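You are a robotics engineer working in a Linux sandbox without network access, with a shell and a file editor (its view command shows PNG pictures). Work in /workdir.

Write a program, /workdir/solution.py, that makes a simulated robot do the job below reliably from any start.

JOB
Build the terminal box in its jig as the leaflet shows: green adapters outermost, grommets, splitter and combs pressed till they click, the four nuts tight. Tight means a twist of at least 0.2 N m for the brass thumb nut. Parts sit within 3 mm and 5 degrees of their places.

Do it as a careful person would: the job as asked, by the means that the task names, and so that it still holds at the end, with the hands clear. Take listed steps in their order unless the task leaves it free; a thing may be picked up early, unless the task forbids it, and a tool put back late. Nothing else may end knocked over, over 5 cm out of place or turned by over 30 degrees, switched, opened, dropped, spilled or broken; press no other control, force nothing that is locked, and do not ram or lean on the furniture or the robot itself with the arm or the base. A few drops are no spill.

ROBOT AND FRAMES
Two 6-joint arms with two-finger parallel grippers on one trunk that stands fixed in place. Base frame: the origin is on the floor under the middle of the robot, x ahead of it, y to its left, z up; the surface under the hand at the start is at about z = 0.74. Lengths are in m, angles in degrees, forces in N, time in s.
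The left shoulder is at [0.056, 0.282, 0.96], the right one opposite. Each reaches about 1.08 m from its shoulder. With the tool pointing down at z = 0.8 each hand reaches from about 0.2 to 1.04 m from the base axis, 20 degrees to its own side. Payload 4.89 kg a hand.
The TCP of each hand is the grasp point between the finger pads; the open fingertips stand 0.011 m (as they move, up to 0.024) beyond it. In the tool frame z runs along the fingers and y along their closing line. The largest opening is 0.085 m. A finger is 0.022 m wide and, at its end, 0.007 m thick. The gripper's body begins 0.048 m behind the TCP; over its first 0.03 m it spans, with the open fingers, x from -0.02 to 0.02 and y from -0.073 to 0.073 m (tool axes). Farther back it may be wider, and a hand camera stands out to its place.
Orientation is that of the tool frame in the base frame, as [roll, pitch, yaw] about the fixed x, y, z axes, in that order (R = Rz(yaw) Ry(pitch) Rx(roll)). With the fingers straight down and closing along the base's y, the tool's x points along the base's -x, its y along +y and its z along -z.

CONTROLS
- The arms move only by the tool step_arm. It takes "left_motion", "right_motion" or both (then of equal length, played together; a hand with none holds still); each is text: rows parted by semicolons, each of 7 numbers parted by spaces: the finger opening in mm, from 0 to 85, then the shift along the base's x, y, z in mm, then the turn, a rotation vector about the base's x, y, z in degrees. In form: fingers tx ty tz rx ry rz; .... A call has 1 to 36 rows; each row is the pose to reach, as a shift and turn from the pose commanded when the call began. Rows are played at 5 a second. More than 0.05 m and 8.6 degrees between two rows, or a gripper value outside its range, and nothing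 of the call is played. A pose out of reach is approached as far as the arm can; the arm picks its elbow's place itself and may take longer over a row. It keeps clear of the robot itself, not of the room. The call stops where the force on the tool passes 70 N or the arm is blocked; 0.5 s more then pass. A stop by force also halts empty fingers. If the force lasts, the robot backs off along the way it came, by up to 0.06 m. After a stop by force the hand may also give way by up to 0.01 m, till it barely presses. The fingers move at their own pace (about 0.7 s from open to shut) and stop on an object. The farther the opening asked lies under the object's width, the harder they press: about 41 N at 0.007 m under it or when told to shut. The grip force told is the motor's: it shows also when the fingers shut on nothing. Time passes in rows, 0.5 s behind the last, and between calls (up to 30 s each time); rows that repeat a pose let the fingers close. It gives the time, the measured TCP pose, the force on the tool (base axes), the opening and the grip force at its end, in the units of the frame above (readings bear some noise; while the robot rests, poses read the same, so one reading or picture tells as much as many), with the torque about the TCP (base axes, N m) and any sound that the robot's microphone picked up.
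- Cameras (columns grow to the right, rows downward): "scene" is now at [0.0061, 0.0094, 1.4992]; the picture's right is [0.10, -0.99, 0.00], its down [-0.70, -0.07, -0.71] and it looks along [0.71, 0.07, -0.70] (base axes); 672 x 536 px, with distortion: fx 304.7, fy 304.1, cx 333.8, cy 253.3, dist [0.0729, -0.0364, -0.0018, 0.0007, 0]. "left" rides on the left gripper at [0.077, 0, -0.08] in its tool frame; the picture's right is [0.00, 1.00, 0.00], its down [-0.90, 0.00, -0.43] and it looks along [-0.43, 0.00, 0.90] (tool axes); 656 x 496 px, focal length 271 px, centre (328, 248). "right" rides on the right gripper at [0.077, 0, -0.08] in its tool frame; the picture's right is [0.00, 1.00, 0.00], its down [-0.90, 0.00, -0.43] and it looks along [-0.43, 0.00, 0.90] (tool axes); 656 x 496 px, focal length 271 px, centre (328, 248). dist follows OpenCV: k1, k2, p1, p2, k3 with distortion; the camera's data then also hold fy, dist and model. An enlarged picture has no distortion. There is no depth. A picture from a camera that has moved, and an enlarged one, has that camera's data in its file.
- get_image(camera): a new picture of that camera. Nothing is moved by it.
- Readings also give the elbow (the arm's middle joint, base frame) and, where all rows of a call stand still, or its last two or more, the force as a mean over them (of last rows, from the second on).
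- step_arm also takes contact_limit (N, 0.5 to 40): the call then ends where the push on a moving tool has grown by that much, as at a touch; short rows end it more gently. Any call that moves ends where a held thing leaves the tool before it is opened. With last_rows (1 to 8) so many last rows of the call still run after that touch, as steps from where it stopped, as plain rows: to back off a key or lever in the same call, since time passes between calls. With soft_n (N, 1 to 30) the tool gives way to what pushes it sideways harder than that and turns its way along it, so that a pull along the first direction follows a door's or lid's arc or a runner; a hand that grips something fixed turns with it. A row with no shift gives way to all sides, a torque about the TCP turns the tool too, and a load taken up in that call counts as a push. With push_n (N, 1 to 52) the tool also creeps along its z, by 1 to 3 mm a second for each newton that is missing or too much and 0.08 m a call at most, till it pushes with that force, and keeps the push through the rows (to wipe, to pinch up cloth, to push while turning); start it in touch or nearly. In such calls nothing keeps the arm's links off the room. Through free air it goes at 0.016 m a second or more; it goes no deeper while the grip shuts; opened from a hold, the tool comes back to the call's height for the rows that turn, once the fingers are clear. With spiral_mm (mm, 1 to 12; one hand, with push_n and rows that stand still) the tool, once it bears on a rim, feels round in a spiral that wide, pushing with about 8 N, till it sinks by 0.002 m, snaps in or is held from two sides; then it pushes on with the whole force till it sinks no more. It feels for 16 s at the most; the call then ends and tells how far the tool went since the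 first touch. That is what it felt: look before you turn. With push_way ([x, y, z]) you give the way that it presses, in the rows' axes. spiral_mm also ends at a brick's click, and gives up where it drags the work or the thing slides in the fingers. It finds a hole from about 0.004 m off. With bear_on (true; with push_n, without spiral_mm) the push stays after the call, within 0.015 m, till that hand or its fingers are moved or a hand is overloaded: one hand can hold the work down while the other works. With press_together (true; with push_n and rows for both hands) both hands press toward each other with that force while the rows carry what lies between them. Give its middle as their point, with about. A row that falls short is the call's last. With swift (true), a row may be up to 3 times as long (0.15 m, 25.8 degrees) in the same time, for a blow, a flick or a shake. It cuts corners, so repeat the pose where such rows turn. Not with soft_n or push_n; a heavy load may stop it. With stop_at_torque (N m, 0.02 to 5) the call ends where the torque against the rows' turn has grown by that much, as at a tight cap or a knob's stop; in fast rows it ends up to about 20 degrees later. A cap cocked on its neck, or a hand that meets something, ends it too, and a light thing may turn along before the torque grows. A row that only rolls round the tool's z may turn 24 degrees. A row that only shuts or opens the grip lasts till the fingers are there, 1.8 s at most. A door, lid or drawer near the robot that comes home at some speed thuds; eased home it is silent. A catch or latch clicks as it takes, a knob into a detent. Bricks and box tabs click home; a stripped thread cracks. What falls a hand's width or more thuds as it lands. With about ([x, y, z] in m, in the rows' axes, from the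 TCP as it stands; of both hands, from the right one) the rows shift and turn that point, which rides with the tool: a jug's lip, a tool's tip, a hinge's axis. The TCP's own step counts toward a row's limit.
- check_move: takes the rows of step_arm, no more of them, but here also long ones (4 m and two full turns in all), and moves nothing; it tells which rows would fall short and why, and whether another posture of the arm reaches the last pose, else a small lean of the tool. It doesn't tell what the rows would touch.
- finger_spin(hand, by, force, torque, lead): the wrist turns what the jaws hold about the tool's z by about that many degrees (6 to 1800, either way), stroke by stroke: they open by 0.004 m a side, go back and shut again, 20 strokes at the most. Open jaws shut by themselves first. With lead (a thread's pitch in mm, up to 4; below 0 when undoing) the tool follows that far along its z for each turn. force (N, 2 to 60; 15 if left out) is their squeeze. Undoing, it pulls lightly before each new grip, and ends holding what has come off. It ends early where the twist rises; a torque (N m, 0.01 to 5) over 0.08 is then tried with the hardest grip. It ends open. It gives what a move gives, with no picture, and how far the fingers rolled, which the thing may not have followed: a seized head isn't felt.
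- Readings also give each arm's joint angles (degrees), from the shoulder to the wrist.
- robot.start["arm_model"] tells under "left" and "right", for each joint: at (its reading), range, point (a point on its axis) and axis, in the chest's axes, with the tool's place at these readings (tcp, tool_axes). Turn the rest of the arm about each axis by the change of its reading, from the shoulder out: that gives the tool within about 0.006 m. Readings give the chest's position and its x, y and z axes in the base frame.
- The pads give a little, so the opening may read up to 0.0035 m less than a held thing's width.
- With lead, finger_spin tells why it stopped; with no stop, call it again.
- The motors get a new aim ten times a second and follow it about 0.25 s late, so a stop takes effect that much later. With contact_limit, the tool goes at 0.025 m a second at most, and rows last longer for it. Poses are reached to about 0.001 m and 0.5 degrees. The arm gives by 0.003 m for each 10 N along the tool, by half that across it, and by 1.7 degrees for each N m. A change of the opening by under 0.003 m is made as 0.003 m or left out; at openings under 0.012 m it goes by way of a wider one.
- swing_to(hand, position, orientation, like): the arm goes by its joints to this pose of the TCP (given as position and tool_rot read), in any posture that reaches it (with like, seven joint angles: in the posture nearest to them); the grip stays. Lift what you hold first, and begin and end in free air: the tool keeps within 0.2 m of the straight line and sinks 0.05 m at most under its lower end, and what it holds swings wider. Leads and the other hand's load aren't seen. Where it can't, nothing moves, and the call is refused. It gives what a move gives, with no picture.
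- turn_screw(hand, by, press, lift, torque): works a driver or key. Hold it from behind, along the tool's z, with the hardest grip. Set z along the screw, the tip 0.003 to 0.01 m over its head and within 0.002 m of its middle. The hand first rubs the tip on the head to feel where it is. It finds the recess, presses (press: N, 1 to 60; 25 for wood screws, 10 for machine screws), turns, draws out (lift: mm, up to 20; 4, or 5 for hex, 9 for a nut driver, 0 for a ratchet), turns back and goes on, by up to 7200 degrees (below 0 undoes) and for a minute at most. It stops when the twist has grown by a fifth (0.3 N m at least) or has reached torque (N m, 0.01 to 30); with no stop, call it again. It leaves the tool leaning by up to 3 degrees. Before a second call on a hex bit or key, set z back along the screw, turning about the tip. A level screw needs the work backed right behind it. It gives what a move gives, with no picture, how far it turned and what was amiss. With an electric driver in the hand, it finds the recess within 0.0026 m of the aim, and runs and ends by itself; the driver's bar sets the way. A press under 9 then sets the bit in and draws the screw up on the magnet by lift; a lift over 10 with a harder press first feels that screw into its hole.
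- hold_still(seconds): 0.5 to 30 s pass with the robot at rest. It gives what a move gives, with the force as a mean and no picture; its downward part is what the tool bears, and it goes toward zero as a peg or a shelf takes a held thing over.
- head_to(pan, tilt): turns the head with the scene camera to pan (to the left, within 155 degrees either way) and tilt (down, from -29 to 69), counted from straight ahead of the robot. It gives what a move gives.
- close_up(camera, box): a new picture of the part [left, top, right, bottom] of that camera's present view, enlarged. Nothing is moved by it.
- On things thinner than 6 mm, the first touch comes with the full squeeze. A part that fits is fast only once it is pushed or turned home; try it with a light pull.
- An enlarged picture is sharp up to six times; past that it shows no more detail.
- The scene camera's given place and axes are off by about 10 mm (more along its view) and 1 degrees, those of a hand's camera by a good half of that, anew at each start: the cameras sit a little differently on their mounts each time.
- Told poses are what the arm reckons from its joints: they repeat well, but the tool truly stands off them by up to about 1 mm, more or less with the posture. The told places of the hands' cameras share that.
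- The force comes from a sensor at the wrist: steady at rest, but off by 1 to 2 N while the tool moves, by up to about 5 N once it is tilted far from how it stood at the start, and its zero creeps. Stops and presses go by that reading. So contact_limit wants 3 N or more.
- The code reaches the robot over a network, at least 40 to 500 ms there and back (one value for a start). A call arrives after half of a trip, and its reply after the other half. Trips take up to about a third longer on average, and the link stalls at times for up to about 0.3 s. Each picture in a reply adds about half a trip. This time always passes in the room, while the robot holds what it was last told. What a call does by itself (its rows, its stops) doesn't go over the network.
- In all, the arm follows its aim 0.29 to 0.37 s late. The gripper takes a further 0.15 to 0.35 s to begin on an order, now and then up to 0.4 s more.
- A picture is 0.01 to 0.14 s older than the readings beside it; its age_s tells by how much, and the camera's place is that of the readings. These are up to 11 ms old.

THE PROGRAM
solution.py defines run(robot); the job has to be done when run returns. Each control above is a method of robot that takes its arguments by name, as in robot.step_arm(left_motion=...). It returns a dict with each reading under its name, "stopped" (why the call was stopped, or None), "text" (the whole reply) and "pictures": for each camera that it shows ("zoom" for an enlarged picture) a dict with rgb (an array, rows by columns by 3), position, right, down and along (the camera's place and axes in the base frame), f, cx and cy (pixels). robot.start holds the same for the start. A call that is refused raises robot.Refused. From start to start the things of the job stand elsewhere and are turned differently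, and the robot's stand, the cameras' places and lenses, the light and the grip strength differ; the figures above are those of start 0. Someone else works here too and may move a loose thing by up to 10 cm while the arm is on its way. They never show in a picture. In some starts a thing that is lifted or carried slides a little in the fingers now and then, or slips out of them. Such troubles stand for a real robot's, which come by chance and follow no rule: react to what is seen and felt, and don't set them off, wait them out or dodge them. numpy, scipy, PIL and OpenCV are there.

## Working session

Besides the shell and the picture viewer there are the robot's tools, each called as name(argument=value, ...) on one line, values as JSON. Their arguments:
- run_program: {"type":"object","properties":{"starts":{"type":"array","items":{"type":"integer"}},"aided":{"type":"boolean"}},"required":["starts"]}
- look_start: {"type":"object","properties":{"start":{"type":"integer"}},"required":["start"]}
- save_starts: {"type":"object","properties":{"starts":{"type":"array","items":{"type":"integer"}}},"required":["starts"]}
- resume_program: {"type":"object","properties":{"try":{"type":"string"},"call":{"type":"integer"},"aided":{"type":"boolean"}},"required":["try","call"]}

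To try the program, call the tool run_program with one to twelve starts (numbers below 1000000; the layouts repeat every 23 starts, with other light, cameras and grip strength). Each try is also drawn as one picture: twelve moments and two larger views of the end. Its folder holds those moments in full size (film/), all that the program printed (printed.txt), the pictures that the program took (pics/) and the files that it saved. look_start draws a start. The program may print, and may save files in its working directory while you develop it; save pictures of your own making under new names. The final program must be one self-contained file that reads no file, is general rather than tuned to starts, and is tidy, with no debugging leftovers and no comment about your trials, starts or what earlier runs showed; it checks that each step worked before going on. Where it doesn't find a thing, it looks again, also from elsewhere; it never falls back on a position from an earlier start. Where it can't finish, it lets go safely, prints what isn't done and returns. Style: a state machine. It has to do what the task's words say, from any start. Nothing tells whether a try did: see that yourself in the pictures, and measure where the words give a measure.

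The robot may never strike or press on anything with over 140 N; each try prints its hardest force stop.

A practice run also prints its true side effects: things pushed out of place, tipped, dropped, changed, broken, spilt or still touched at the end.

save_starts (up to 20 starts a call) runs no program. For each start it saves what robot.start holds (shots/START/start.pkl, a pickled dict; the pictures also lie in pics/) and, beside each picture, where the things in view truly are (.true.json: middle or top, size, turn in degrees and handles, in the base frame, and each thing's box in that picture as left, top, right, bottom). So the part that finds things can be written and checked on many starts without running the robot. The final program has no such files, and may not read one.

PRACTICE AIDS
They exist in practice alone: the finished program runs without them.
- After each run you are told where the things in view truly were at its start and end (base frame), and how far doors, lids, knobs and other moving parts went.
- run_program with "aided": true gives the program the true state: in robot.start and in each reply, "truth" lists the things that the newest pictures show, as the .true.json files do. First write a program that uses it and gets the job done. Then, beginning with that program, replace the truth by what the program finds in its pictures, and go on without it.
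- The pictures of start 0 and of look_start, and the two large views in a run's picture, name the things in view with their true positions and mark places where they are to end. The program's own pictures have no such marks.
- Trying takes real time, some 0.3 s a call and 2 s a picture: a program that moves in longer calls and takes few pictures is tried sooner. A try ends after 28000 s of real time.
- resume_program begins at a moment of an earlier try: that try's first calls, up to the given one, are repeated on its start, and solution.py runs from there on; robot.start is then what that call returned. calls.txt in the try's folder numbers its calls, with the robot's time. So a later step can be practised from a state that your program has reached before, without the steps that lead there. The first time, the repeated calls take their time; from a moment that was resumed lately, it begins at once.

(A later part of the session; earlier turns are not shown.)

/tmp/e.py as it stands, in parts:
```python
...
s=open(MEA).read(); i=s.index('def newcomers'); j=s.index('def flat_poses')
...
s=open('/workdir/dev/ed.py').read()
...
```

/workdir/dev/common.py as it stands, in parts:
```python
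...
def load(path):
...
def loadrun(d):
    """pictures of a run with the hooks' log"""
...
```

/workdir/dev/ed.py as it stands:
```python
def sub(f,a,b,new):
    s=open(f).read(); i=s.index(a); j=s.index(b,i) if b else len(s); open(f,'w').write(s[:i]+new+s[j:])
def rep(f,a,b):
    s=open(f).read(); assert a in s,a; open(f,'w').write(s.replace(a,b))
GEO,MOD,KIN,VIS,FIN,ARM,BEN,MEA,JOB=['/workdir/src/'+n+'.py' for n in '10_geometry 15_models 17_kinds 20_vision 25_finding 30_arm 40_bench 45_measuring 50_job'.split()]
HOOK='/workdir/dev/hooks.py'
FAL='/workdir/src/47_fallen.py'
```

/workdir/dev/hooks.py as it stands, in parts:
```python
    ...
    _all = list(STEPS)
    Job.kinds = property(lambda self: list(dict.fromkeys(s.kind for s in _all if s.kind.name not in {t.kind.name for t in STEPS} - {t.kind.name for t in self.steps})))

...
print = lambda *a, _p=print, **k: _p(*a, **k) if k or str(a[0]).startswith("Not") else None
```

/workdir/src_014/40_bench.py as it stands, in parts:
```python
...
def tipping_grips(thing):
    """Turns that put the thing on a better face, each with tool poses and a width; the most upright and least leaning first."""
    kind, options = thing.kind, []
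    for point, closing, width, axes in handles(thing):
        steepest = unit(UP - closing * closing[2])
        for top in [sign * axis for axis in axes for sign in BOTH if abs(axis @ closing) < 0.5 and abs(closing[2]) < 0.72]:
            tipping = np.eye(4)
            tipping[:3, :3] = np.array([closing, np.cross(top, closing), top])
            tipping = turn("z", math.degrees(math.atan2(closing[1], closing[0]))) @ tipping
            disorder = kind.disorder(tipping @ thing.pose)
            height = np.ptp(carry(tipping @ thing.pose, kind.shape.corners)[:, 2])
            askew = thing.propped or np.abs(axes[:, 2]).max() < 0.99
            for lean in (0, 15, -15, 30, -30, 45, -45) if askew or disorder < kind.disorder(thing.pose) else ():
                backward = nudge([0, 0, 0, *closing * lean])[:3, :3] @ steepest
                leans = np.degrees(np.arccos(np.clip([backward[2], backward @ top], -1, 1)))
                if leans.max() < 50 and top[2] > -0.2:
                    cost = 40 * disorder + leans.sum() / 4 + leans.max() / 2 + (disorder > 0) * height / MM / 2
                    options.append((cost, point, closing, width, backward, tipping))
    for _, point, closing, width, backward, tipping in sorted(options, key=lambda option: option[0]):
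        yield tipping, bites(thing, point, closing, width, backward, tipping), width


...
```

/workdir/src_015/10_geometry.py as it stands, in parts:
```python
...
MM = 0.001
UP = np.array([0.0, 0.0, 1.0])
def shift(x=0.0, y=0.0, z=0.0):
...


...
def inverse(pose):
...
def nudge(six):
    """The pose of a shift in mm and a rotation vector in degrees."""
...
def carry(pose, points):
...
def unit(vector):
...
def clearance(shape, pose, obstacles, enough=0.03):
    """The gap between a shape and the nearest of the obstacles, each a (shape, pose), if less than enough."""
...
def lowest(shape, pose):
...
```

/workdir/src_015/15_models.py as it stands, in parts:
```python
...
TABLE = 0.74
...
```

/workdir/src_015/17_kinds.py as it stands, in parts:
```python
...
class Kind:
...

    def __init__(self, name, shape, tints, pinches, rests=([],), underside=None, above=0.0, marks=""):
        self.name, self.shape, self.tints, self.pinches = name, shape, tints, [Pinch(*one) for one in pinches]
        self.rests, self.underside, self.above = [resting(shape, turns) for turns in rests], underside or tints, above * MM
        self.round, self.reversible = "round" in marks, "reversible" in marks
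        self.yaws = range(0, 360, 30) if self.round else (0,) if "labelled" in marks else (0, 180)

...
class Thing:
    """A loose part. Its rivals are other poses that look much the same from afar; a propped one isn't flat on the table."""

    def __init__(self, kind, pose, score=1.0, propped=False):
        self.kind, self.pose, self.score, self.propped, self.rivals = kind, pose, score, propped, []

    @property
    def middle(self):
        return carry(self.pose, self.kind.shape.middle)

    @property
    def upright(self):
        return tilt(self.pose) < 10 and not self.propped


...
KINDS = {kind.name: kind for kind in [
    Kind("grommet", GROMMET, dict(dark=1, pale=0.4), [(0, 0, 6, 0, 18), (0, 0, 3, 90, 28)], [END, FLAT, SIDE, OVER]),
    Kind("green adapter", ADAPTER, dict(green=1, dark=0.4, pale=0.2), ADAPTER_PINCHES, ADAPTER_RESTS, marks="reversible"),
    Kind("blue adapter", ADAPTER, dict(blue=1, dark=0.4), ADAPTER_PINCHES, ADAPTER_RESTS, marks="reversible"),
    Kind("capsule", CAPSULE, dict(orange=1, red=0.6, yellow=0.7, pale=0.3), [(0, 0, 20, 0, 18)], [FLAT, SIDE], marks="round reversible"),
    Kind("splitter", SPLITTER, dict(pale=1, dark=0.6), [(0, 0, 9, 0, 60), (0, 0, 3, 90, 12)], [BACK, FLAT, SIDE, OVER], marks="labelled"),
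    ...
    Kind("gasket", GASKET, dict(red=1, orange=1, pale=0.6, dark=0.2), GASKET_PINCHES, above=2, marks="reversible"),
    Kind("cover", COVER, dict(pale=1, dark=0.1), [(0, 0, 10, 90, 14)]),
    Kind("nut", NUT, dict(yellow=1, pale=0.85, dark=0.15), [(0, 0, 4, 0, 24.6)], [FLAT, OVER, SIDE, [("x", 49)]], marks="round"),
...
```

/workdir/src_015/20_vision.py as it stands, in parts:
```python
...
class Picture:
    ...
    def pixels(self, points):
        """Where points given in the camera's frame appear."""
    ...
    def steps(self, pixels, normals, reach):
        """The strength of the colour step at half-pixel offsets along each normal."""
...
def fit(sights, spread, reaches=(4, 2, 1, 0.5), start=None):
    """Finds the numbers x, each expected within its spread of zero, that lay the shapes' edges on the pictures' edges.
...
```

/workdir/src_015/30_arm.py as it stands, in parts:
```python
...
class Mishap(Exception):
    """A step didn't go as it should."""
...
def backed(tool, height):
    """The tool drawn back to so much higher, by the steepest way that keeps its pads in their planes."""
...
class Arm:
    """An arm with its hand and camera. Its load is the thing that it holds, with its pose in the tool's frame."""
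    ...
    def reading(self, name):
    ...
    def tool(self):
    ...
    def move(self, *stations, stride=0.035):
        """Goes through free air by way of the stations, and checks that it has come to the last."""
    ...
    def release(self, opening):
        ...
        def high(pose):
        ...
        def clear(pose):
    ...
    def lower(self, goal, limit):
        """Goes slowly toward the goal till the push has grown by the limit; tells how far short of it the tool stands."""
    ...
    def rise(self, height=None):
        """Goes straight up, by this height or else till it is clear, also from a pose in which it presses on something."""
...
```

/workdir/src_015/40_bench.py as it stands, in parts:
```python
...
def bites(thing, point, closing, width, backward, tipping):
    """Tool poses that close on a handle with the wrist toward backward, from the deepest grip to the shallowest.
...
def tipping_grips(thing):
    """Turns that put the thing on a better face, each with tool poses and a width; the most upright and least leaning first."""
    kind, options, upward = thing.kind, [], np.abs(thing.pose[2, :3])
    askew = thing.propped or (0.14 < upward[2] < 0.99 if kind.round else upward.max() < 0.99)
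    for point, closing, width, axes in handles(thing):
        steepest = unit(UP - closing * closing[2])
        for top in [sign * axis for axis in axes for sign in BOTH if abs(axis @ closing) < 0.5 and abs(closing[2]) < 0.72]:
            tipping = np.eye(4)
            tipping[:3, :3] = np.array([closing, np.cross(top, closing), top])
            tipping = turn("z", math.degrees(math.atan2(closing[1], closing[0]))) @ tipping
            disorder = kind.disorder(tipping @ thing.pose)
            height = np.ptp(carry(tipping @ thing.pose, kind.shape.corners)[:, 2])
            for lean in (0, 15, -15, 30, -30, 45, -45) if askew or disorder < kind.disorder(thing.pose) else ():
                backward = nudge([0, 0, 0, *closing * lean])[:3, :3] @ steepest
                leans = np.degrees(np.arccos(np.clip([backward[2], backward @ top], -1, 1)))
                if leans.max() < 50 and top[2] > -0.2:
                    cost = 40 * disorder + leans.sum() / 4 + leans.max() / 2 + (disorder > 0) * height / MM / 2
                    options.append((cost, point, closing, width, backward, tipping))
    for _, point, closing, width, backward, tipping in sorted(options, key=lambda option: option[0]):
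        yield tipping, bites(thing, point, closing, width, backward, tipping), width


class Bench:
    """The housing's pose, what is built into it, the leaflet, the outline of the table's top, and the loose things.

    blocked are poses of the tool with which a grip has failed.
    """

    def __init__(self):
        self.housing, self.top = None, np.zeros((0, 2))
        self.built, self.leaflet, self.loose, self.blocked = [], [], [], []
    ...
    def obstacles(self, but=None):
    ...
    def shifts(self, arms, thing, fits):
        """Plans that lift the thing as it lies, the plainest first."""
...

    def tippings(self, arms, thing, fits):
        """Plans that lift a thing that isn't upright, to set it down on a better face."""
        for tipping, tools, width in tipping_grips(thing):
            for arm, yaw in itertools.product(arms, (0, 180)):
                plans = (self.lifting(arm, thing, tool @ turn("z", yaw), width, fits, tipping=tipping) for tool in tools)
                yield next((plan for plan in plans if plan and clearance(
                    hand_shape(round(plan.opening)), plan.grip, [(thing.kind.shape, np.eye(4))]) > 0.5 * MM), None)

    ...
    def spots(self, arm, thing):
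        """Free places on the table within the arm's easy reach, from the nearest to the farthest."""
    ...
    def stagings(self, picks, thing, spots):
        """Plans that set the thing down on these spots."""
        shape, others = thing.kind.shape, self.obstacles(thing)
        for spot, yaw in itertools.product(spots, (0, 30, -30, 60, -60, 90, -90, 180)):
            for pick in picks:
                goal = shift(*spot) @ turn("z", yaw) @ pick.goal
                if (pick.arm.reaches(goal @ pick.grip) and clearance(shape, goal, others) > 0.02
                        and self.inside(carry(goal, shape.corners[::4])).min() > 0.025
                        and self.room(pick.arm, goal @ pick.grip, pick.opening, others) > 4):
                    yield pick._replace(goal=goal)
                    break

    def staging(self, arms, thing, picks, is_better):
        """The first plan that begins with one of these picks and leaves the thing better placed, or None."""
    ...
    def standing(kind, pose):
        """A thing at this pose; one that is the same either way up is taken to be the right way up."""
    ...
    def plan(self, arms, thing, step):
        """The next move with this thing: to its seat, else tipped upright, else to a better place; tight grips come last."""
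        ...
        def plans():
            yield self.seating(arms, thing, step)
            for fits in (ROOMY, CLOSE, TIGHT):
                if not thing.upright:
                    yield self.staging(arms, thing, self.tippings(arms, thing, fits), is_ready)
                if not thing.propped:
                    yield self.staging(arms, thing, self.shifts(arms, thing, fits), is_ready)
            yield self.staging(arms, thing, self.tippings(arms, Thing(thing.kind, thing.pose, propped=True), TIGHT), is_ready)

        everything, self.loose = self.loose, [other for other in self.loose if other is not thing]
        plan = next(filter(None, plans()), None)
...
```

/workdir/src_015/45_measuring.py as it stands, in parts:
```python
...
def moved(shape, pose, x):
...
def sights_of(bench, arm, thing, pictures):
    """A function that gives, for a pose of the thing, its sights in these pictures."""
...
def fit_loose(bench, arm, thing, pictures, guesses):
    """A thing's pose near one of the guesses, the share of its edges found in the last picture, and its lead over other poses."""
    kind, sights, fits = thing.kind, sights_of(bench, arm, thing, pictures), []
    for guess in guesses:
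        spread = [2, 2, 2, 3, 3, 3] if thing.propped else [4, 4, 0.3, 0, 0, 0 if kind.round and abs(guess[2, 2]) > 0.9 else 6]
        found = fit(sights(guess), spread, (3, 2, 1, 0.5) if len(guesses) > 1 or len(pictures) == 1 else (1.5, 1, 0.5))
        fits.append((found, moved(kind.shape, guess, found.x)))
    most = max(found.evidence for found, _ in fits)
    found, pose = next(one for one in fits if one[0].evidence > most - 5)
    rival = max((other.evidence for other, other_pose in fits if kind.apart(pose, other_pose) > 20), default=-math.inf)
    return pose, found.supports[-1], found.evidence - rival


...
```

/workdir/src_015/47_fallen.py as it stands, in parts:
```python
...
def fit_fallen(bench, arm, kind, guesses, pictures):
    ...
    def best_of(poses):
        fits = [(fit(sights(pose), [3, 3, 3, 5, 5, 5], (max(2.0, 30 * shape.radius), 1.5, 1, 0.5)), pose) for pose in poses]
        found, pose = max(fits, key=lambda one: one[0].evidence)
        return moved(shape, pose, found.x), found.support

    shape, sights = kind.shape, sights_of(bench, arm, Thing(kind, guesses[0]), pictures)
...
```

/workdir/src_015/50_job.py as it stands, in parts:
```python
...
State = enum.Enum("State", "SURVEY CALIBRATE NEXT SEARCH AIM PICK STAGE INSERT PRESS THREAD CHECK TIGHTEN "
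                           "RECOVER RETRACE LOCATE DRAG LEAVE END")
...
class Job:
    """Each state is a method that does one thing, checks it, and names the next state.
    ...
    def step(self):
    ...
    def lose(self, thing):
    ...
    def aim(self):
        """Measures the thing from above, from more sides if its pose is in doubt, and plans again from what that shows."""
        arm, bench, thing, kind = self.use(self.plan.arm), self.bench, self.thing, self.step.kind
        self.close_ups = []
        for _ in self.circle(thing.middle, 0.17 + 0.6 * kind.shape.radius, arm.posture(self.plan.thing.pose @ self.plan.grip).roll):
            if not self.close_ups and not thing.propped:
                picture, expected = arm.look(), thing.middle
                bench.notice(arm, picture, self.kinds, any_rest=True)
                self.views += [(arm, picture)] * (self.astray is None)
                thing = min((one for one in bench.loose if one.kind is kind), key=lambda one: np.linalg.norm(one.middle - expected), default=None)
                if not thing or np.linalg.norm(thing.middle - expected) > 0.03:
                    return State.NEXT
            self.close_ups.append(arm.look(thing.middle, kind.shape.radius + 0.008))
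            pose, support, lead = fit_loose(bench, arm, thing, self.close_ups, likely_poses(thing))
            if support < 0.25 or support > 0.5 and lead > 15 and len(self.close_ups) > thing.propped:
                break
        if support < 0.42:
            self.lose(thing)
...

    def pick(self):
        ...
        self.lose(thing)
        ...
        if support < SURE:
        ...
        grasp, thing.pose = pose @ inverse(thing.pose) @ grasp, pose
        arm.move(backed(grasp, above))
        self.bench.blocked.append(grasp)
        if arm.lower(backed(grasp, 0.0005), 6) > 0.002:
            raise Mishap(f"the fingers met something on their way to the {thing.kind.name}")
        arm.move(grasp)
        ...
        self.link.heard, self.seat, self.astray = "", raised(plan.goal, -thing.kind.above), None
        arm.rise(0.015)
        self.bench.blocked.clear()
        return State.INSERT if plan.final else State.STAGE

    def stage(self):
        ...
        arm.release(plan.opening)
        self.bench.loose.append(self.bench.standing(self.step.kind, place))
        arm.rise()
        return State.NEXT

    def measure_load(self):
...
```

View /workdir/v/a.png

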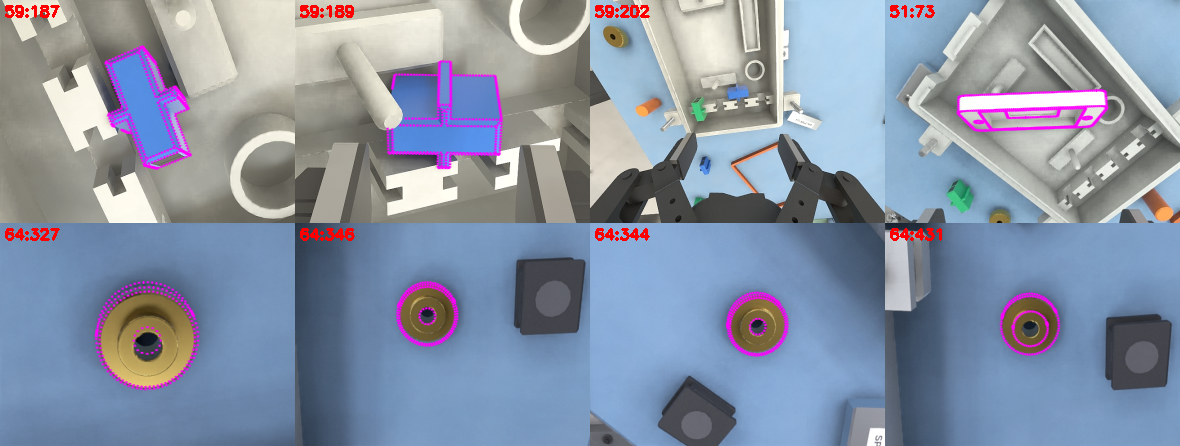

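```bash
cd /workdir && export OMP_NUM_THREADS=1 OPENBLAS_NUM_THREADS=1 && cat > /tmp/w.py <<'E'
import pickle,glob,collections,numpy as np
W=collections.defaultdict(list)
for d in sorted(glob.glob('/workdir/runs/01[45]_*')):
    D=pickle.load(open(d+'/log.pkl','rb')); L=D['log']; S=[n for n in D['notes'] if n['who']=='state']
    for i,e in enumerate(L):
        if e['call']=='step_arm' and 'pick' in e['where'] and 'rise' in e['where']:
            h='left' if 'left_motion' in e['args'] else 'right'; k=[s for s in S if s['n']<e['n']][-1]['kind']
            W[k].append(L[i-2]['reply'][h+'_force'][2]-e['reply'][h+'_force'][2])
for k,v in W.items(): print(k,len(v),np.round(np.percentile(v,[0,50,90]),1),np.round(sorted(v)[-4:],1))
E
python3 /tmp/w.py
cat > /tmp/n.py <<'E'
exec(open('/workdir/dev/common.py').read())
d='/workdir/runs/015_start64'; D=pickle.load(open(d+'/log.pkl','rb')); P={p.n:p for p in loadrun(d)}
def st(n): return [x for x in D['notes'] if x['who']=='state' and x['n']<n][-1]
kind=KINDS['nut']
for ns,at in (([327],328),([342,344,346],349),([427,429,431],433),([300],302)):
    ns=[min(P,key=lambda k:abs(k-n)) for n in ns]; s=st(at); arm=Arm(None,'left'); arm.mount=s['mounts'][0]
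    b=Bench(); b.housing=s['housing']
    p=P[ns[-1]]; cam=p.tool@arm.mount
    c=min((q for a,q,_ in s['loose'] if a=='nut'),key=lambda q:np.linalg.norm(p.pixels(carry(inverse(cam),q[:3,3]))-p.size/2))
    m=carry(c,kind.shape.middle); out=[]
    for rest in kind.rests[:2]:
        g=shift(m[0],m[1],TABLE)@rest; t=Thing(kind,g)
        f=fit(sights_of(b,arm,t,[P[n] for n in ns])(g),[4,4,0.3,0,0,0],(3,2,1,0.5)); f2=fit(sights_of(b,arm,t,[P[n] for n in ns])(g),[3,3,3,5,5,5],(2,1.5,1,0.5))
        out.append('%d(%d) free %d(%d) z%.1f'%(f.evidence,100*f.support,f2.evidence,100*f2.support,f2.x[2]))
    print(ns,out)
E
python3 /tmp/n.py; awk -F'[][]' '$2>=322 && $2<=330' runs/015_start64/trace.txt | cut -c1-150
```

```text
grommet 60 [-0.2  0.6  1.2] [1.3 1.4 1.9 3. ]
green adapter 33 [-0.3  0.6  1.1] [1.1 1.3 1.3 1.5]
blue adapter 31 [-0.4  0.7  1.1] [1.1 1.3 1.3 5.5]
capsule 14 [0.3 0.8 1.1] [0.9 1.  1.2 1.3]
splitter 27 [0.  0.9 1.4] [1.4 1.5 1.6 1.9]
white cassette 25 [0.1 0.9 1.5] [1.4 1.5 1.5 1.8]
comb 49 [-0.4  0.6  1.1] [1.3 1.8 3.4 4.8]
yellow cassette 22 [0.4 1.  1.4] [1.4 1.4 1.5 1.5]
lid 39 [0.  0.8 1.5] [1.6 1.7 1.7 1.8]
gasket 29 [-0.1  0.9  1.3] [1.3 1.4 1.4 1.7]
cover 21 [1.9 2.8 3.4] [3.2 3.4 3.5 3.7]
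nut 104 [-0.2  1.1  2. ] [4.5 5.1 6.  8. ]
[327] ['-17(49) free 47(68) z-7.1', '31(69) free 34(72) z-10.2']
[342, 344, 346] ['-138(39) free 37(57) z-4.9', '-1(59) free 22(61) z-0.5']
[427, 429, 431] ['-139(38) free 43(56) z-5.1', '-1(60) free 43(63) z-1.0']
[299] ['-55(26) free -23(41) z0.9', '-68(20) free -25(39) z5.2']
[322] RETRACE nut left t=897
[324]     plan left final [666.57 174.78] -> [714.8  130.16] tilt 0 roll -10->-13 w 24.6 op 36.6 cpu 0.1
[324] AIM nut left t=899
[327]     sup -17(50) -18(49) -19(49)
[327]     plan left final [666.64 174.29] -> [714.8  130.16] tilt 0 roll -10->-13 w 24.6 op 36.6 cpu 1.9
[327] PICK nut left t=903
[329]      fit_loose [-0.6  0.  -0.6  0.   0.   0. ] ev -79 sup [0.51 0.26] 405
[329] MISHAP the nut isn't where it was
[329] RECOVER nut left t=907
[330] RETRACE nut left t=910
```

```bash
cd /workdir && export OMP_NUM_THREADS=1 OPENBLAS_NUM_THREADS=1 && grep -c forced runs/015_*/trace.txt | tr '\n' ' ' | sed 's/runs\/015_start//g; s/\/trace.txt//g'; python3 - <<'E'
exec(open('dev/ed.py').read())
rep(KIN,'''    @property
    def upright(self):''','''    @property
    def askew(self):
        """Whether it lies on no face of its own."""
        upward = np.abs(self.pose[2, :3])
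        return self.propped or (0.14 < upward[2] < 0.99 if self.kind.round else upward.max() < 0.99)

    @property
    def upright(self):''')
rep(BEN,'''    kind, options, upward = thing.kind, [], np.abs(thing.pose[2, :3])
    askew = thing.propped or (0.14 < upward[2] < 0.99 if kind.round else upward.max() < 0.99)
''','''    kind, options = thing.kind, []
''')
rep(BEN,'if askew or disorder <','if thing.askew or disorder <')
rep(BEN,'''class Bench:''','''def edge_grips(thing):
    """Tool poses and a width that take a steeply propped plate across its thickness, to be set down as it stands."""
    shape, closing = thing.kind.shape, thing.pose[:3, 2]
    x, y, z = shape.high - [0.008, 0.008, shape.middle[2]]
    edges = [(0, y), (0, -y), (x / 2, y), (x / 2, -y), (-x / 2, y), (-x / 2, -y), (x, 0), (-x, 0)]
    for lean, edge in itertools.product((0, 15, -15), edges) if shape.high[2] < 0.013 and abs(closing[2]) < 0.8 else ():
        backward = nudge([0, 0, 0, *closing * lean])[:3, :3] @ unit(UP - closing * closing[2])
        yield np.eye(4), bites(thing, carry(thing.pose, [*edge, z]), closing, 2 * z / MM, backward, np.eye(4)), 2 * z / MM


class Bench:''')
rep(BEN,'''    def tippings(self, arms, thing, fits):''','''    def tippings(self, arms, thing, fits, grips=tipping_grips):''')
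rep(BEN,'in tipping_grips(thing):','in grips(thing):')
rep(BEN,'''        """Plans that set the thing down on these spots."""
        shape, others = thing.kind.shape, self.obstacles(thing)
''','''        """Plans that set the thing down on these spots, and not on what props it now."""
        shape = thing.kind.shape
        others = self.obstacles(thing) + [(shape, thing.pose)] * thing.propped
''')
rep(BEN,'''            yield self.staging(arms, thing, self.tippings(arms, Thing(''','''                if thing.propped:
                    yield self.staging(arms, thing, self.tippings(arms, thing, fits, edge_grips), lambda placed: True)
            yield self.staging(arms, thing, self.tippings(arms, Thing(''')
rep(BEN,'''                if not thing.propped:
                    yield self.staging(arms, thing, self.shifts(arms, thing, fits), is_ready)
                if thing.propped:
                    yield self.staging(arms, thing, self.tippings(arms, thing, fits, edge_grips), lambda placed: True)
''','''                if thing.propped:
                    yield self.staging(arms, thing, self.tippings(arms, thing, fits, edge_grips), lambda placed: True)
                else:
                    yield self.staging(arms, thing, self.shifts(arms, thing, fits), is_ready)
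''')
rep(JOB,'''        self.bench.loose.append(self.bench.standing(self.step.kind, place))
        arm.rise()
        return State.NEXT
''','''        self.thing = self.bench.standing(self.step.kind, place)
        self.bench.loose.append(self.thing)
        arm.rise()
        if self.thing.askew:
            self.lose(self.thing)
            return State.RETRACE
        return State.NEXT
''')
rep(JOB,'''        arm.move(backed(grasp, above))
        self.bench.blocked.append(grasp)
''','''        arm.move(backed(grasp, above))
        self.bench.blocked.append(grasp)
        unloaded = arm.reading("force")[2]
''')
rep(JOB,'''        arm.rise(0.015)
        self.bench.blocked.clear()
''','''        for height in (0.008, 0.012, 0.02) if thing.propped else (0.015,):
            arm.rise(height)
            if thing.propped and unloaded - arm.reading("force")[2] > 2.5 + thing.kind.weight:
                arm.lower(grasp, 8)
                arm.release(plan.opening)
                self.astray = thing.middle
                raise Mishap(f"the {thing.kind.name} is wedged")
        self.bench.blocked.clear()
''')
rep(KIN,'above=0.0, marks=""):','above=0.0, weight=0.5, marks=""):')
rep(KIN,'''self.round, self.reversible = "round" in marks, "reversible" in marks''','''self.weight, self.round, self.reversible = weight, "round" in marks, "reversible" in marks''')
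rep(KIN,'[(0, 0, 10, 90, 14)]),','[(0, 0, 10, 90, 14)], weight=2.3),')
rep(MEA,'return pose, found.supports[-1], found.evidence - rival','return pose, min(found.support, found.supports[-1]), found.evidence - rival')
rep(MEA,"the share of its edges found in the last picture, and","the share of its edges that were found, and")
rep(JOB,'''        self.close_ups = []
''','''        self.close_ups, enough = [], 0.42 if thing.score == 1.0 else 0.54
''')
rep(JOB,'if support < 0.25 or support > 0.5 and','if support < 0.25 or support > 0.55 and')
rep(JOB,'if support < 0.42:','if support < enough:')
rep(FAL,'''        found, pose = max(fits, key=lambda one: one[0].evidence)
        return moved(shape, pose, found.x), found.support
''','''        fits = [(found, moved(shape, pose, found.x)) for found, pose in fits]
        found, pose = max(fits, key=lambda one: one[0].evidence - 15 * max(0.0, sunk(one[1]) / MM - 1.5))
        return pose, found.support

    def sunk(pose):
        return max(TABLE - lowest(shape, pose), -clearance(shape, pose, [(one, bench.housing @ seat) for one, seat in bench.built]))
''')
rep(HOOK,'''    Job.kinds = property(lambda self: list(dict.fromkeys(s.kind for s in _all if''','''    Job.kinds = property(lambda self: list(dict.fromkeys(s.kind for s in self.steps[:1] + _all if''')
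E
cat > dev/mkcases.py <<'E'
# mkcases.py RUN START:n ... : saves these LOCATE fits as cases/RUN_START_N.pkl (with the pose found)
exec(open('/workdir/dev/common.py').read())
for a in sys.argv[2:]:
    s,n=a.split(':'); n=int(n); d=f'/workdir/runs/{sys.argv[1]}_start{s}'
    D=pickle.load(open(d+'/log.pkl','rb')); P={p.n:p for p in loadrun(d)}
    ref,after=[(int(l.split()[3]),int(l.split()[0].strip('[]'))) for l in open(d+'/trace.txt') if 'newcomers=' in l and int(l.split()[0].strip('[]'))<n][-1]
    st=[x for x in D['notes'] if x['who']=='state' and x['n']<n][-1]; ns=[k for k in P if k<=n][-3:]
    pics=[dict(data=dict(rgb=P[k].rgb,f=P[k].focal,cx=P[k].centre[0]+0.5,cy=P[k].centre[1]+0.5),tool=P[k].tool,opening=P[k].opening) for k in [ref,after]+ns]
    name=f'/workdir/cases/{sys.argv[1]}_{s}_{n}'
    pickle.dump(dict(state=st,pics=pics,hand=P[n].hand),open(name+'.pkl','wb'))
    f=[x for x in D['notes'] if x['who']=='fit_fallen' and x['n']==n][0]; pickle.dump((f['pose'],f['support'],True),open(name+'.res','wb'))
E
python3 dev/mkcases.py 015 51:45,  2>/dev/null; python3 dev/mkcases.py 015 51:45 51:61 52:65 52:125 49:45 48:212 60:50 59:120 59:137 46:169 56:196 64:227 64:346
(timeout 500 python3 dev/t_salv.py 015_51_45 015_51_61 015_52_65 015_52_125 015_49_45 015_48_212 013_3_54 013_17_46 013_17_252 & (timeout 200 python3 dev/t_fall.py 015_64_227 015_64_346; timeout 300 python3 dev/t_salv.py 015_60_50 015_59_120 015_59_137 015_46_169 015_56_196 015_64_227 015_64_346); wait)
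```

```text
46:0 47:0 48:1 49:0 51:0 52:2 55:0 56:2 58:0 59:2 60:2 64:1 64_227 nut 0.64 gap-4 3+1s | 51_45 white NONE 4s [-31. -38.  29.] 51
51_61 white l33>33/15,NONE 1s | 64_346 nut 0.61F gap26 3+1s | 52_65 white NONE 3s [-26. -38.  29.] 51
52_125 white l33>33/20,NONE 1s | 60_50 gaske l0>9/30,R 0s | 59_120 blue  l15>2/8,l45>44/3,L 2s | 49_45 white l40>40/27,NONE 12s | 48_212 lid l18>0/18,L 1s | 3_54 white l40>40/14,NONE 3s | 17_46 white l39>39/20,NONE 4s | 17_252 yello l42>42/19,NONE 0s | 59_137 blue  NONE 24s [49. 41. 17.] 0
46_169 comb NONE 65s [-72. -64.  32.] 101
56_196 comb NONE 55s [-77. -28.  17.] 100
64_227 nut l0>1/10,L 1s | 64_346 nut l45>44/5,l45>45/0,L 2s | 
```

```bash
cd /workdir && ls && wc -l src/*.py && cat build.sh && cat src/00_head.py
```

```text
__pycache__
build.sh
cases
dev
mont.py
pics
runs
shots
solution.py
src
src_011
src_012
src_012b
src_014
src_015
start0
v
    12 src/00_head.py
   179 src/10_geometry.py
    97 src/15_models.py
    93 src/17_kinds.py
   115 src/20_vision.py
   191 src/25_finding.py
   218 src/30_arm.py
   308 src/40_bench.py
   127 src/45_measuring.py
   134 src/47_fallen.py
   425 src/50_job.py
  1899 total
#!/bin/bash
# ./build.sh [dev [extra python]]
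cd /workdir; cat src/*.py > solution.py
if [ "$1" = dev ]; then cat dev/hooks.py >> solution.py; echo "$2" >> solution.py; fi
python3 -m py_compile solution.py
import enum
import functools
import itertools
import math
from collections import namedtuple

import cv2
import numpy as np
from scipy.optimize import least_squares
from scipy.spatial import ConvexHull
from scipy.spatial.transform import Rotation
```

```bash
cd /workdir && cat src/50_job.py | sed -n 1,420p
```

```text
# ---------------------------------------------------------------------------------------------------------------------
# The job, as a state machine
# ---------------------------------------------------------------------------------------------------------------------

State = enum.Enum("State", "SURVEY CALIBRATE NEXT SEARCH AIM PICK STAGE INSERT PRESS THREAD CHECK TIGHTEN "
                           "RECOVER RETRACE LOCATE DRAG LEAVE END")
EFFORT = {State.AIM: 1, State.TIGHTEN: 1, State.RECOVER: 1, State.LOCATE: 2, State.SEARCH: 4}
PATIENCE = 45
SURE = 0.35
TORQUE = 0.3
SLACK = {None: 0.0015, "press": 0.0026, "thread": 0.0075}
FINISH = {None: State.CHECK, "press": State.PRESS, "thread": State.THREAD}
SURVEY_VIEWS = [("left", 0.79, 0.45), ("right", 0.79, -0.1), ("left", 0.79, 0.15), ("right", 0.75, -0.3), ("left", 0.72, 0.65)]


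class Job:
    """Each state is a method that does one thing, checks it, and names the next state.

    views are pictures of the table from times when all was in order; astray is where a part was last that is now
    neither held, nor known to lie somewhere, nor checked in its seat.
    """

    def __init__(self, robot):
        self.link, self.bench = Link(robot), Bench()
        self.left, self.right = self.arms = [Arm(self.link, side) for side in ("left", "right")]
        self.arm, self.housings, self.views, self.effort = self.left, {}, [], 0
        self.steps, self.slack = list(STEPS), [step for step in STEPS if step.finish == "thread"]
        self.plan = self.thing = self.close_ups = self.seat = self.astray = None

    @property
    def step(self):
        return self.steps[0]

    @property
    def kinds(self):
        return list(dict.fromkeys(step.kind for step in self.steps))

    @property
    def missing(self):
        return self.bench.count(self.step.kind) < sum(step.kind is self.step.kind for step in self.steps)

    def run(self):
        state = State.SURVEY
        while state is not State.END:
            if state in EFFORT:
                self.effort += EFFORT[state]
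                state = state if self.effort <= PATIENCE else State.LEAVE
            try:
                state = getattr(self, state.name.lower())()
            except Mishap as mishap:
                print(f"{state.name}: {mishap}")
                state = State.END if state is State.LEAVE else State.RECOVER

    def use(self, arm):
        """Sends the other arm out of the way."""
        if arm is not self.arm:
            self.go(self.arm.home)
        self.arm, self.bench.housing = arm, self.housings.get(arm, self.bench.housing)
        return arm

    def preferred(self):
        return sorted(self.arms, key=lambda arm: arm is not self.arm)

    def go(self, goal, opening=None):
        if goal is None:
            raise Mishap(f"the {self.arm.side} arm can't reach there")
        self.arm.asked = self.arm.asked if opening is None else opening
        self.arm.travel(goal, self.bench.leaflet)

    def circle(self, point, distance, roll):
        """Takes the camera to one side of the point after another, beginning with the wrist at this roll."""
        for turned in [roll] + sorted((-115, 0, 115), key=lambda other: abs(other - roll))[1:]:
            self.go(self.arm.viewpoint(point, distance, turned), 85)
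            yield

    def is_seated(self, pose, height):
        """Whether the step's part, at this pose, is in line with its seat and no more than the height over it."""
        kind, seat = self.step.kind, self.bench.housing @ self.step.seat
        x, y, z = carry(pose, kind.shape.middle) - carry(seat, kind.shape.middle)
        return kind.apart(pose, seat) < 5 and math.hypot(x, y) < 0.0025 and -0.004 < z < height

    def lose(self, thing):
        self.bench.loose.remove(thing)
        self.astray = thing.middle

    def survey(self):
        """Looks over the table for the housing."""
        best, self.views = (0.0, None), []
        for number, (side, x, y) in enumerate(SURVEY_VIEWS):
            arm = self.use(getattr(self, side))
            self.go(tool_pose([x, y, 1.16 - 0.01 * (self.effort % 5)]), 85)
            picture = arm.look()
            arm.table_colour = table_colour(picture)
            self.views.append((arm, picture))
            best = max(best, spot_housing(arm, picture), key=lambda one: one[0])
            if number and best[0] > 0.3:
                self.bench.housing, self.housings = best[1], {}
                return State.CALIBRATE
        self.effort += EFFORT[State.SEARCH]
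        raise Mishap("the housing wasn't found")

    def calibrate(self):
        """Measures each hand's camera against the housing, and lists what lies on the table."""
        for arm in (self.right, self.left):
            self.use(arm)
            pictures = []
            for roll in (0, 95, -95):
                self.go(arm.viewpoint(self.bench.housing[:3, 3], 0.25 + 0.015 * (self.effort % 3), roll))
                pictures.append(arm.look())
            mount, housing, sure = fit_mount(pictures, self.bench.housing)
            if not sure and self.effort < 3:
                raise Mishap(f"the {arm.side} camera's place is in doubt")
            arm.mount, self.bench.housing, self.housings[arm] = mount, housing, housing
            self.views += [(arm, picture) for picture in pictures]
        self.bench.find_leaflet(self.views)
        for arm, picture in self.views:
            self.bench.notice(arm, picture, self.kinds)
        return State.NEXT

    def next(self):
        """Chooses a part for the leaflet's next step: first of all one that lies where it may be in the way."""
        if not self.steps:
            return State.TIGHTEN if self.slack else State.LEAVE
        things = [thing for thing in self.bench.loose if thing.kind is self.step.kind]
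        for self.thing in sorted(things, key=lambda one: (not one.propped, one.score < 0.6, not one.upright,
                                                          np.linalg.norm(one.middle - self.arm.tool[:3, 3]))):
            self.plan = self.bench.plan(self.arms, self.thing, self.step)
            if self.plan:
                return State.AIM
            if self.thing.propped:
                return State.DRAG
        if self.missing:
            return State.SEARCH
        self.thing = max(things, key=lambda one: one.score)
        if self.thing.score == 1.0:
            return State.DRAG
        self.lose(self.thing)
        return State.LOCATE

    def notice_all(self):
        """Takes a picture, and looks in it also for parts of the kind needed that touch other things."""
        picture = self.arm.look()
        self.bench.notice(self.arm, picture, self.kinds, any_rest=True)
        self.bench.notice(self.arm, picture, [self.step.kind], any_rest=True, masked=self.bench.loose)

    def search(self):
        """Looks over the table till all parts of the kind that is needed have shown."""
        self.bench.blocked.clear()
        for side, x, y in SURVEY_VIEWS:
            self.use(getattr(self, side))
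            self.go(tool_pose([x, y, 1.1]), 85)
            self.notice_all()
            if not self.missing:
                return State.NEXT
        return State.NEXT if self.astray is None else State.LOCATE

    def aim(self):
        """Measures the thing from above, from more sides if its pose is in doubt, and plans again from what that shows."""
        arm, bench, thing, kind = self.use(self.plan.arm), self.bench, self.thing, self.step.kind
        self.close_ups, enough = [], 0.42 if thing.score == 1.0 else 0.54
        for _ in self.circle(thing.middle, 0.17 + 0.6 * kind.shape.radius, arm.posture(self.plan.thing.pose @ self.plan.grip).roll):
            if not self.close_ups and not thing.propped:
                picture, expected = arm.look(), thing.middle
                bench.notice(arm, picture, self.kinds, any_rest=True)
                self.views += [(arm, picture)] * (self.astray is None)
                thing = min((one for one in bench.loose if one.kind is kind), key=lambda one: np.linalg.norm(one.middle - expected), default=None)
                if not thing or np.linalg.norm(thing.middle - expected) > 0.03:
                    return State.NEXT
            self.close_ups.append(arm.look(thing.middle, kind.shape.radius + 0.008))
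            pose, support, lead = fit_loose(bench, arm, thing, self.close_ups, likely_poses(thing))
            if support < 0.25 or support > 0.55 and lead > 15 and len(self.close_ups) > thing.propped:
                break
        if support < enough:
            self.lose(thing)
            return State.LOCATE if self.missing else State.NEXT
        self.thing, thing.pose, thing.score, thing.rivals = thing, bench.standing(kind, pose).pose, 1.0, []
        self.plan = bench.plan(self.preferred(), thing, self.step)
        return State.NEXT if not self.plan else State.PICK if self.plan.arm is arm else State.AIM

    def pick(self):
        """Measures the thing once more from just above it, grips it, and lifts it."""
        plan, arm, thing, shape = self.plan, self.arm, self.thing, self.step.kind.shape
        self.lose(thing)
        grasp = plan.thing.pose @ plan.grip
        above = max(0.012, carry(thing.pose, shape.corners)[:, 2].max() + 0.006 - lowest(hand_shape(round(plan.opening)), grasp))
        self.go(backed(grasp, above), plan.opening)
        near = arm.look(thing.middle, shape.radius + 0.008)
        pose, support, _ = fit_loose(self.bench, arm, thing, self.close_ups + [near], [thing.pose])
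        if support < SURE:
            raise Mishap(f"the {thing.kind.name} isn't where it was")
        grasp, thing.pose = pose @ inverse(thing.pose) @ grasp, pose
        arm.move(backed(grasp, above))
        self.bench.blocked.append(grasp)
        unloaded = arm.reading("force")[2]
        if arm.lower(backed(grasp, 0.0005), 6) > 0.002:
            raise Mishap(f"the fingers met something on their way to the {thing.kind.name}")
        arm.move(grasp)
        arm.fingers(plan.width - 8)
        if not -3 < arm.opening - plan.width < (2 if plan.final else (plan.opening - plan.width) / 2):
            arm.release(plan.opening)
            raise Mishap(f"the {thing.kind.name} isn't between the fingers")
        error = difference(arm.tool, grasp)
        arm.load = Thing(thing.kind, nudge(-error * [1, 0, 1, 0, 1, 0]) @ inverse(plan.grip))
        self.link.heard, self.seat, self.astray = "", raised(plan.goal, -thing.kind.above), None
        for height in (0.008, 0.012, 0.02) if thing.propped else (0.015,):
            arm.rise(height)
            if thing.propped and unloaded - arm.reading("force")[2] > 2.5 + thing.kind.weight:
                arm.lower(grasp, 8)
                arm.release(plan.opening)
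                self.astray = thing.middle
                raise Mishap(f"the {thing.kind.name} is wedged")
        self.bench.blocked.clear()
        return State.INSERT if plan.final else State.STAGE

    def stage(self):
        """Sets the part down on the table, feeling for the table's top. One that was bound for its seat goes back."""
        plan, arm = self.plan, self.arm
        place = plan.thing.pose if plan.final else plan.goal
        down = place @ inverse(arm.load.pose)
        self.go(raised(down, 0.02))
        arm.lower(raised(down, -0.001), 4)
        arm.release(plan.opening)
        self.thing = self.bench.standing(self.step.kind, place)
        self.bench.loose.append(self.thing)
        arm.rise()
        if self.thing.askew:
            self.lose(self.thing)
            return State.RETRACE
        return State.NEXT

    def measure_load(self):
        """Finds how the part sits in the fingers now, and tells whether that showed clearly."""
        arm = self.arm
        pose, support = fit_held(self.bench, arm, arm.look(carry(arm.tool, arm.load.middle), arm.load.kind.shape.radius + 0.008))
        arm.load.pose = pose if support > SURE else arm.load.pose
        return support > SURE

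    def insert(self):
        """Measures the held part against the housing, and lowers it into its seat; where it catches, feels round for the way in."""
        plan, arm, step, kind = self.plan, self.arm, self.step, self.step.kind
        depth, slack = step.entry - step.seat[2, 3] - kind.above, SLACK[step.finish]

        def short():
            return carry(arm.tool, arm.load.middle)[2] - carry(goal, kind.shape.middle)[2]

        self.go(raised(plan.goal, depth + 0.012) @ inverse(arm.load.pose))
        goal = fit_housing(self.bench, arm, arm.look()) @ inverse(self.bench.housing) @ plan.goal
        if not self.measure_load():
            raise Mishap(f"the {kind.name} has shifted in the fingers")
        arm.move(raised(goal, depth + 0.004) @ inverse(arm.load.pose))
        arm.lower(goal @ inverse(arm.load.pose), 8)
        if short() > slack:
            self.measure_load()
        if short() > slack:
            arm.push(12, 3, **(dict(spiral_mm=2.5) if short() > depth - 0.003 else {}))
            arm.lower(raised(arm.tool, -max(short(), 0.0)), 8)
        if short() > slack + 0.0005:
            raise Mishap(f"the {kind.name} doesn't go in")
        self.seat, self.astray = raised(goal, -kind.above), goal[:3, 3]
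        arm.release(plan.width + RELEASE)
        return FINISH[step.finish]

    def press(self):
        """Presses on the part with the shut fingers, harder and harder till it clicks."""
        arm, shape = self.arm, self.step.kind.shape
        top = gripping(carry(self.seat, [0, 0, shape.high[2]]), heading(arm.tool @ DOWN) + 90, 0, 0)
        arm.rise(shape.high[2] + 0.005)
        arm.fingers(0)
        arm.move(raised(top, 0.007))
        for force in (20, 35, 52) if arm.lower(top, 5) < 0.005 else ():
            arm.push(force, 2)
            if "snap" in self.link.heard:
                break
        return State.CHECK

    def spin(self, by, **options):
        reply = self.link.call("finger_spin", hand=self.arm.side, by=by, force=20, lead=1, **options)
        self.arm.asked = self.arm.opening
        return reply["fingers rolled"], reply["stopped"]

    def thread(self):
        """Runs the nut down, but not onto the cover: a single tight nut would lever its far side off the studs."""
        self.arm.fingers(self.plan.opening)
        self.arm.move(raised(self.seat @ self.plan.grip, 0.004), stride=0.01)
        left = 1440
        while left > 60:
            rolled, stopped = self.spin(left)
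            left -= rolled
            if stopped or not rolled:
                break
        return State.CHECK

    def check(self):
        """Looks at the part in its seat, from more sides if in doubt. A part that is pressed in must have clicked."""
        arm, step, shape, pictures = self.arm, self.step, self.step.kind.shape, []
        middle, clicked = carry(self.seat, shape.middle), "snap" in self.link.heard
        arm.rise()
        if step.finish == "press" and not clicked:
            return State.LOCATE
        for _ in self.circle((middle + self.bench.housing[:3, 3]) / 2, 0.22, arm.posture(arm.tool).roll):
            pictures.append(arm.look(middle, shape.radius + 0.008))
            pose, support = fit_seated(self.bench, arm, pictures, shape, self.seat)
            if support > 0.45 and (step.finish == "press" or self.is_seated(pose, 0.0045 if step.finish else 0.0028)):
                self.views.append((arm, arm.look()))
                self.bench.built.append((shape, step.seat))
                self.steps, self.effort, self.astray = self.steps[1:], 0, None
                return State.NEXT
        return State.LOCATE

    def tighten(self):
        """Tightens the next nut. As that shifts the cover, a nut that has turned far is tried again after the others."""
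        step = self.slack[0]
        nut = Thing(step.kind, self.bench.housing @ step.seat)
        plan = self.bench.seating(self.preferred(), nut, step)
        if not plan:
            raise Mishap("a nut is out of reach")
        arm = self.use(plan.arm)
        grasp = raised(self.bench.housing @ step.seat @ plan.grip, 0.001)
        self.go(raised(grasp, 0.02), plan.opening)
        if arm.lower(grasp, 6) > 0.002:
            raise Mishap("the fingers met something on their way to a nut")
        rolled, stopped = self.spin(900, torque=TORQUE)
        arm.rise()
        if stopped:
            self.slack = self.slack[1:] + [step] * (rolled > 60 or "torque asked" not in stopped)
        return State.NEXT

    def recover(self):
        """Frees the hand. A part that is still held is put down to be taken afresh; one that is lost is looked for."""
        arm = self.arm
        if arm.load:
            arm.fingers(arm.asked)
            if arm.empty:
                self.astray, arm.load = carry(arm.tool, arm.load.middle), None
        arm.rise()
        if len(self.housings) < len(self.arms):
            return State.SURVEY
        if arm.load:
            return State.STAGE
        if self.astray is None or not self.missing:
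            return State.NEXT
        return State.RETRACE if self.effort % 12 < 6 else State.LOCATE

    def retrace(self):
        """Looks whether the lost part lies flat on the table near where it was last."""
        for _ in itertools.islice(self.circle(np.r_[self.astray[:2], TABLE], 0.28, self.arm.posture(self.arm.tool).roll), 2):
            self.notice_all()
            if not self.missing:
                return State.NEXT
        return State.LOCATE

    def earlier_views(self, point):
        """The views that show this point, the newest and nearest first."""
        merits = []
        for age, (arm, picture) in enumerate(reversed(self.views)):
            camera = picture.tool @ arm.mount
            seen = carry(inverse(camera), ring(0.04, 8) @ np.eye(3)[:2] + point)
            hidden = finger_shape(85).hides(arm.mount[:3, 3], carry(arm.mount, seen)) | ~picture.shows(picture.pixels(seen))
            distance = np.linalg.norm(camera[:3, 3] - point)
            merits.append((camera[2, 3] - point[2]) ** 2 / distance ** 3 * (1 - hidden.mean()) ** 2 / (3 + age))
        return [self.views[-1 - age] for age in np.argsort(merits)[::-1]]

    def suspects(self):
        """Where the lost part may be, and from where that was seen: at what is new since an earlier view, or where it was last."""
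        near = np.r_[self.astray[:2], TABLE + 0.025]
        for number, (arm, before) in enumerate(self.earlier_views(near)[:2]):
            self.use(arm)
            self.go(before.tool, 85)
            after = arm.look()
            for point in newcomers(arm, before, after, near)[:2]:
                yield point, (after.tool @ arm.mount)[:3, 3]
            if not number:
                yield near, near + UP

    def locate(self):
        """Finds the lost part wherever and however it lies."""
        bench, kind = self.bench, self.step.kind
        for point, eye in self.suspects():
            bench.loose = [one for one in bench.loose if one.score > 0.75 or math.dist(one.middle[:2], point[:2]) > 0.03]
            sides = self.circle(point, 0.17 + 0.6 * kind.shape.radius, self.arm.posture(self.arm.tool).roll)
            pictures = [self.arm.look(point, 1.2 * kind.shape.radius + 0.02) for _ in sides]
            thing = fit_fallen(bench, self.arm, kind, list(fallen_poses(bench, self.arm, kind, pictures, eye, point)), pictures)
            if thing.score > 0.52:
                return self.take_up(thing)
        return State.SEARCH

    def take_up(self, thing):
        """Goes on with a part that has been found again: from its seat if it has fallen into it, else as a loose thing."""
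        plan, step = self.plan, self.step
        if plan and plan.final and self.is_seated(thing.pose, SLACK[step.finish] + 0.001):
            self.use(plan.arm)
            self.go(raised(self.seat @ plan.grip, 0.03), plan.opening)
            return FINISH[step.finish]
        self.bench.add(Thing(thing.kind, self.bench.standing(thing.kind, thing.pose).pose, propped=thing.propped))
        return State.NEXT

    def drag(self):
        """Slides a part that can't be gripped where it lies, with the shut fingers pressed lightly on it."""
        arm, tool, way = self.bench.dragging(self.preferred(), self.thing)
        self.use(arm)
        self.lose(self.thing)
        self.go(raised(tool, 0.03) if arm.reaches(tool) else None, 0)
        arm.lower(raised(tool, -0.004), 4)
        arm.push(5, 4, way, push_way=[0, 0, -1], soft_n=10)
        return State.RECOVER

    def leave(self):
        """Tells what isn't done, sets down what is held, and takes the hand away."""
        arm = self.arm
        for step in self.steps:
            print(f"Not done: the {step.kind.name} isn't built in.")
        if self.slack:
            print(f"Not done: {len(self.slack)} of the nuts may not be tight.")
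        if arm.load:
            arm.lower(raised(arm.tool, max(TABLE - arm.corners(arm.tool)[:, 2].min(), -0.07)), 4)
            arm.release(arm.opening + 8)
        arm.rise()
        self.go(arm.home)
```

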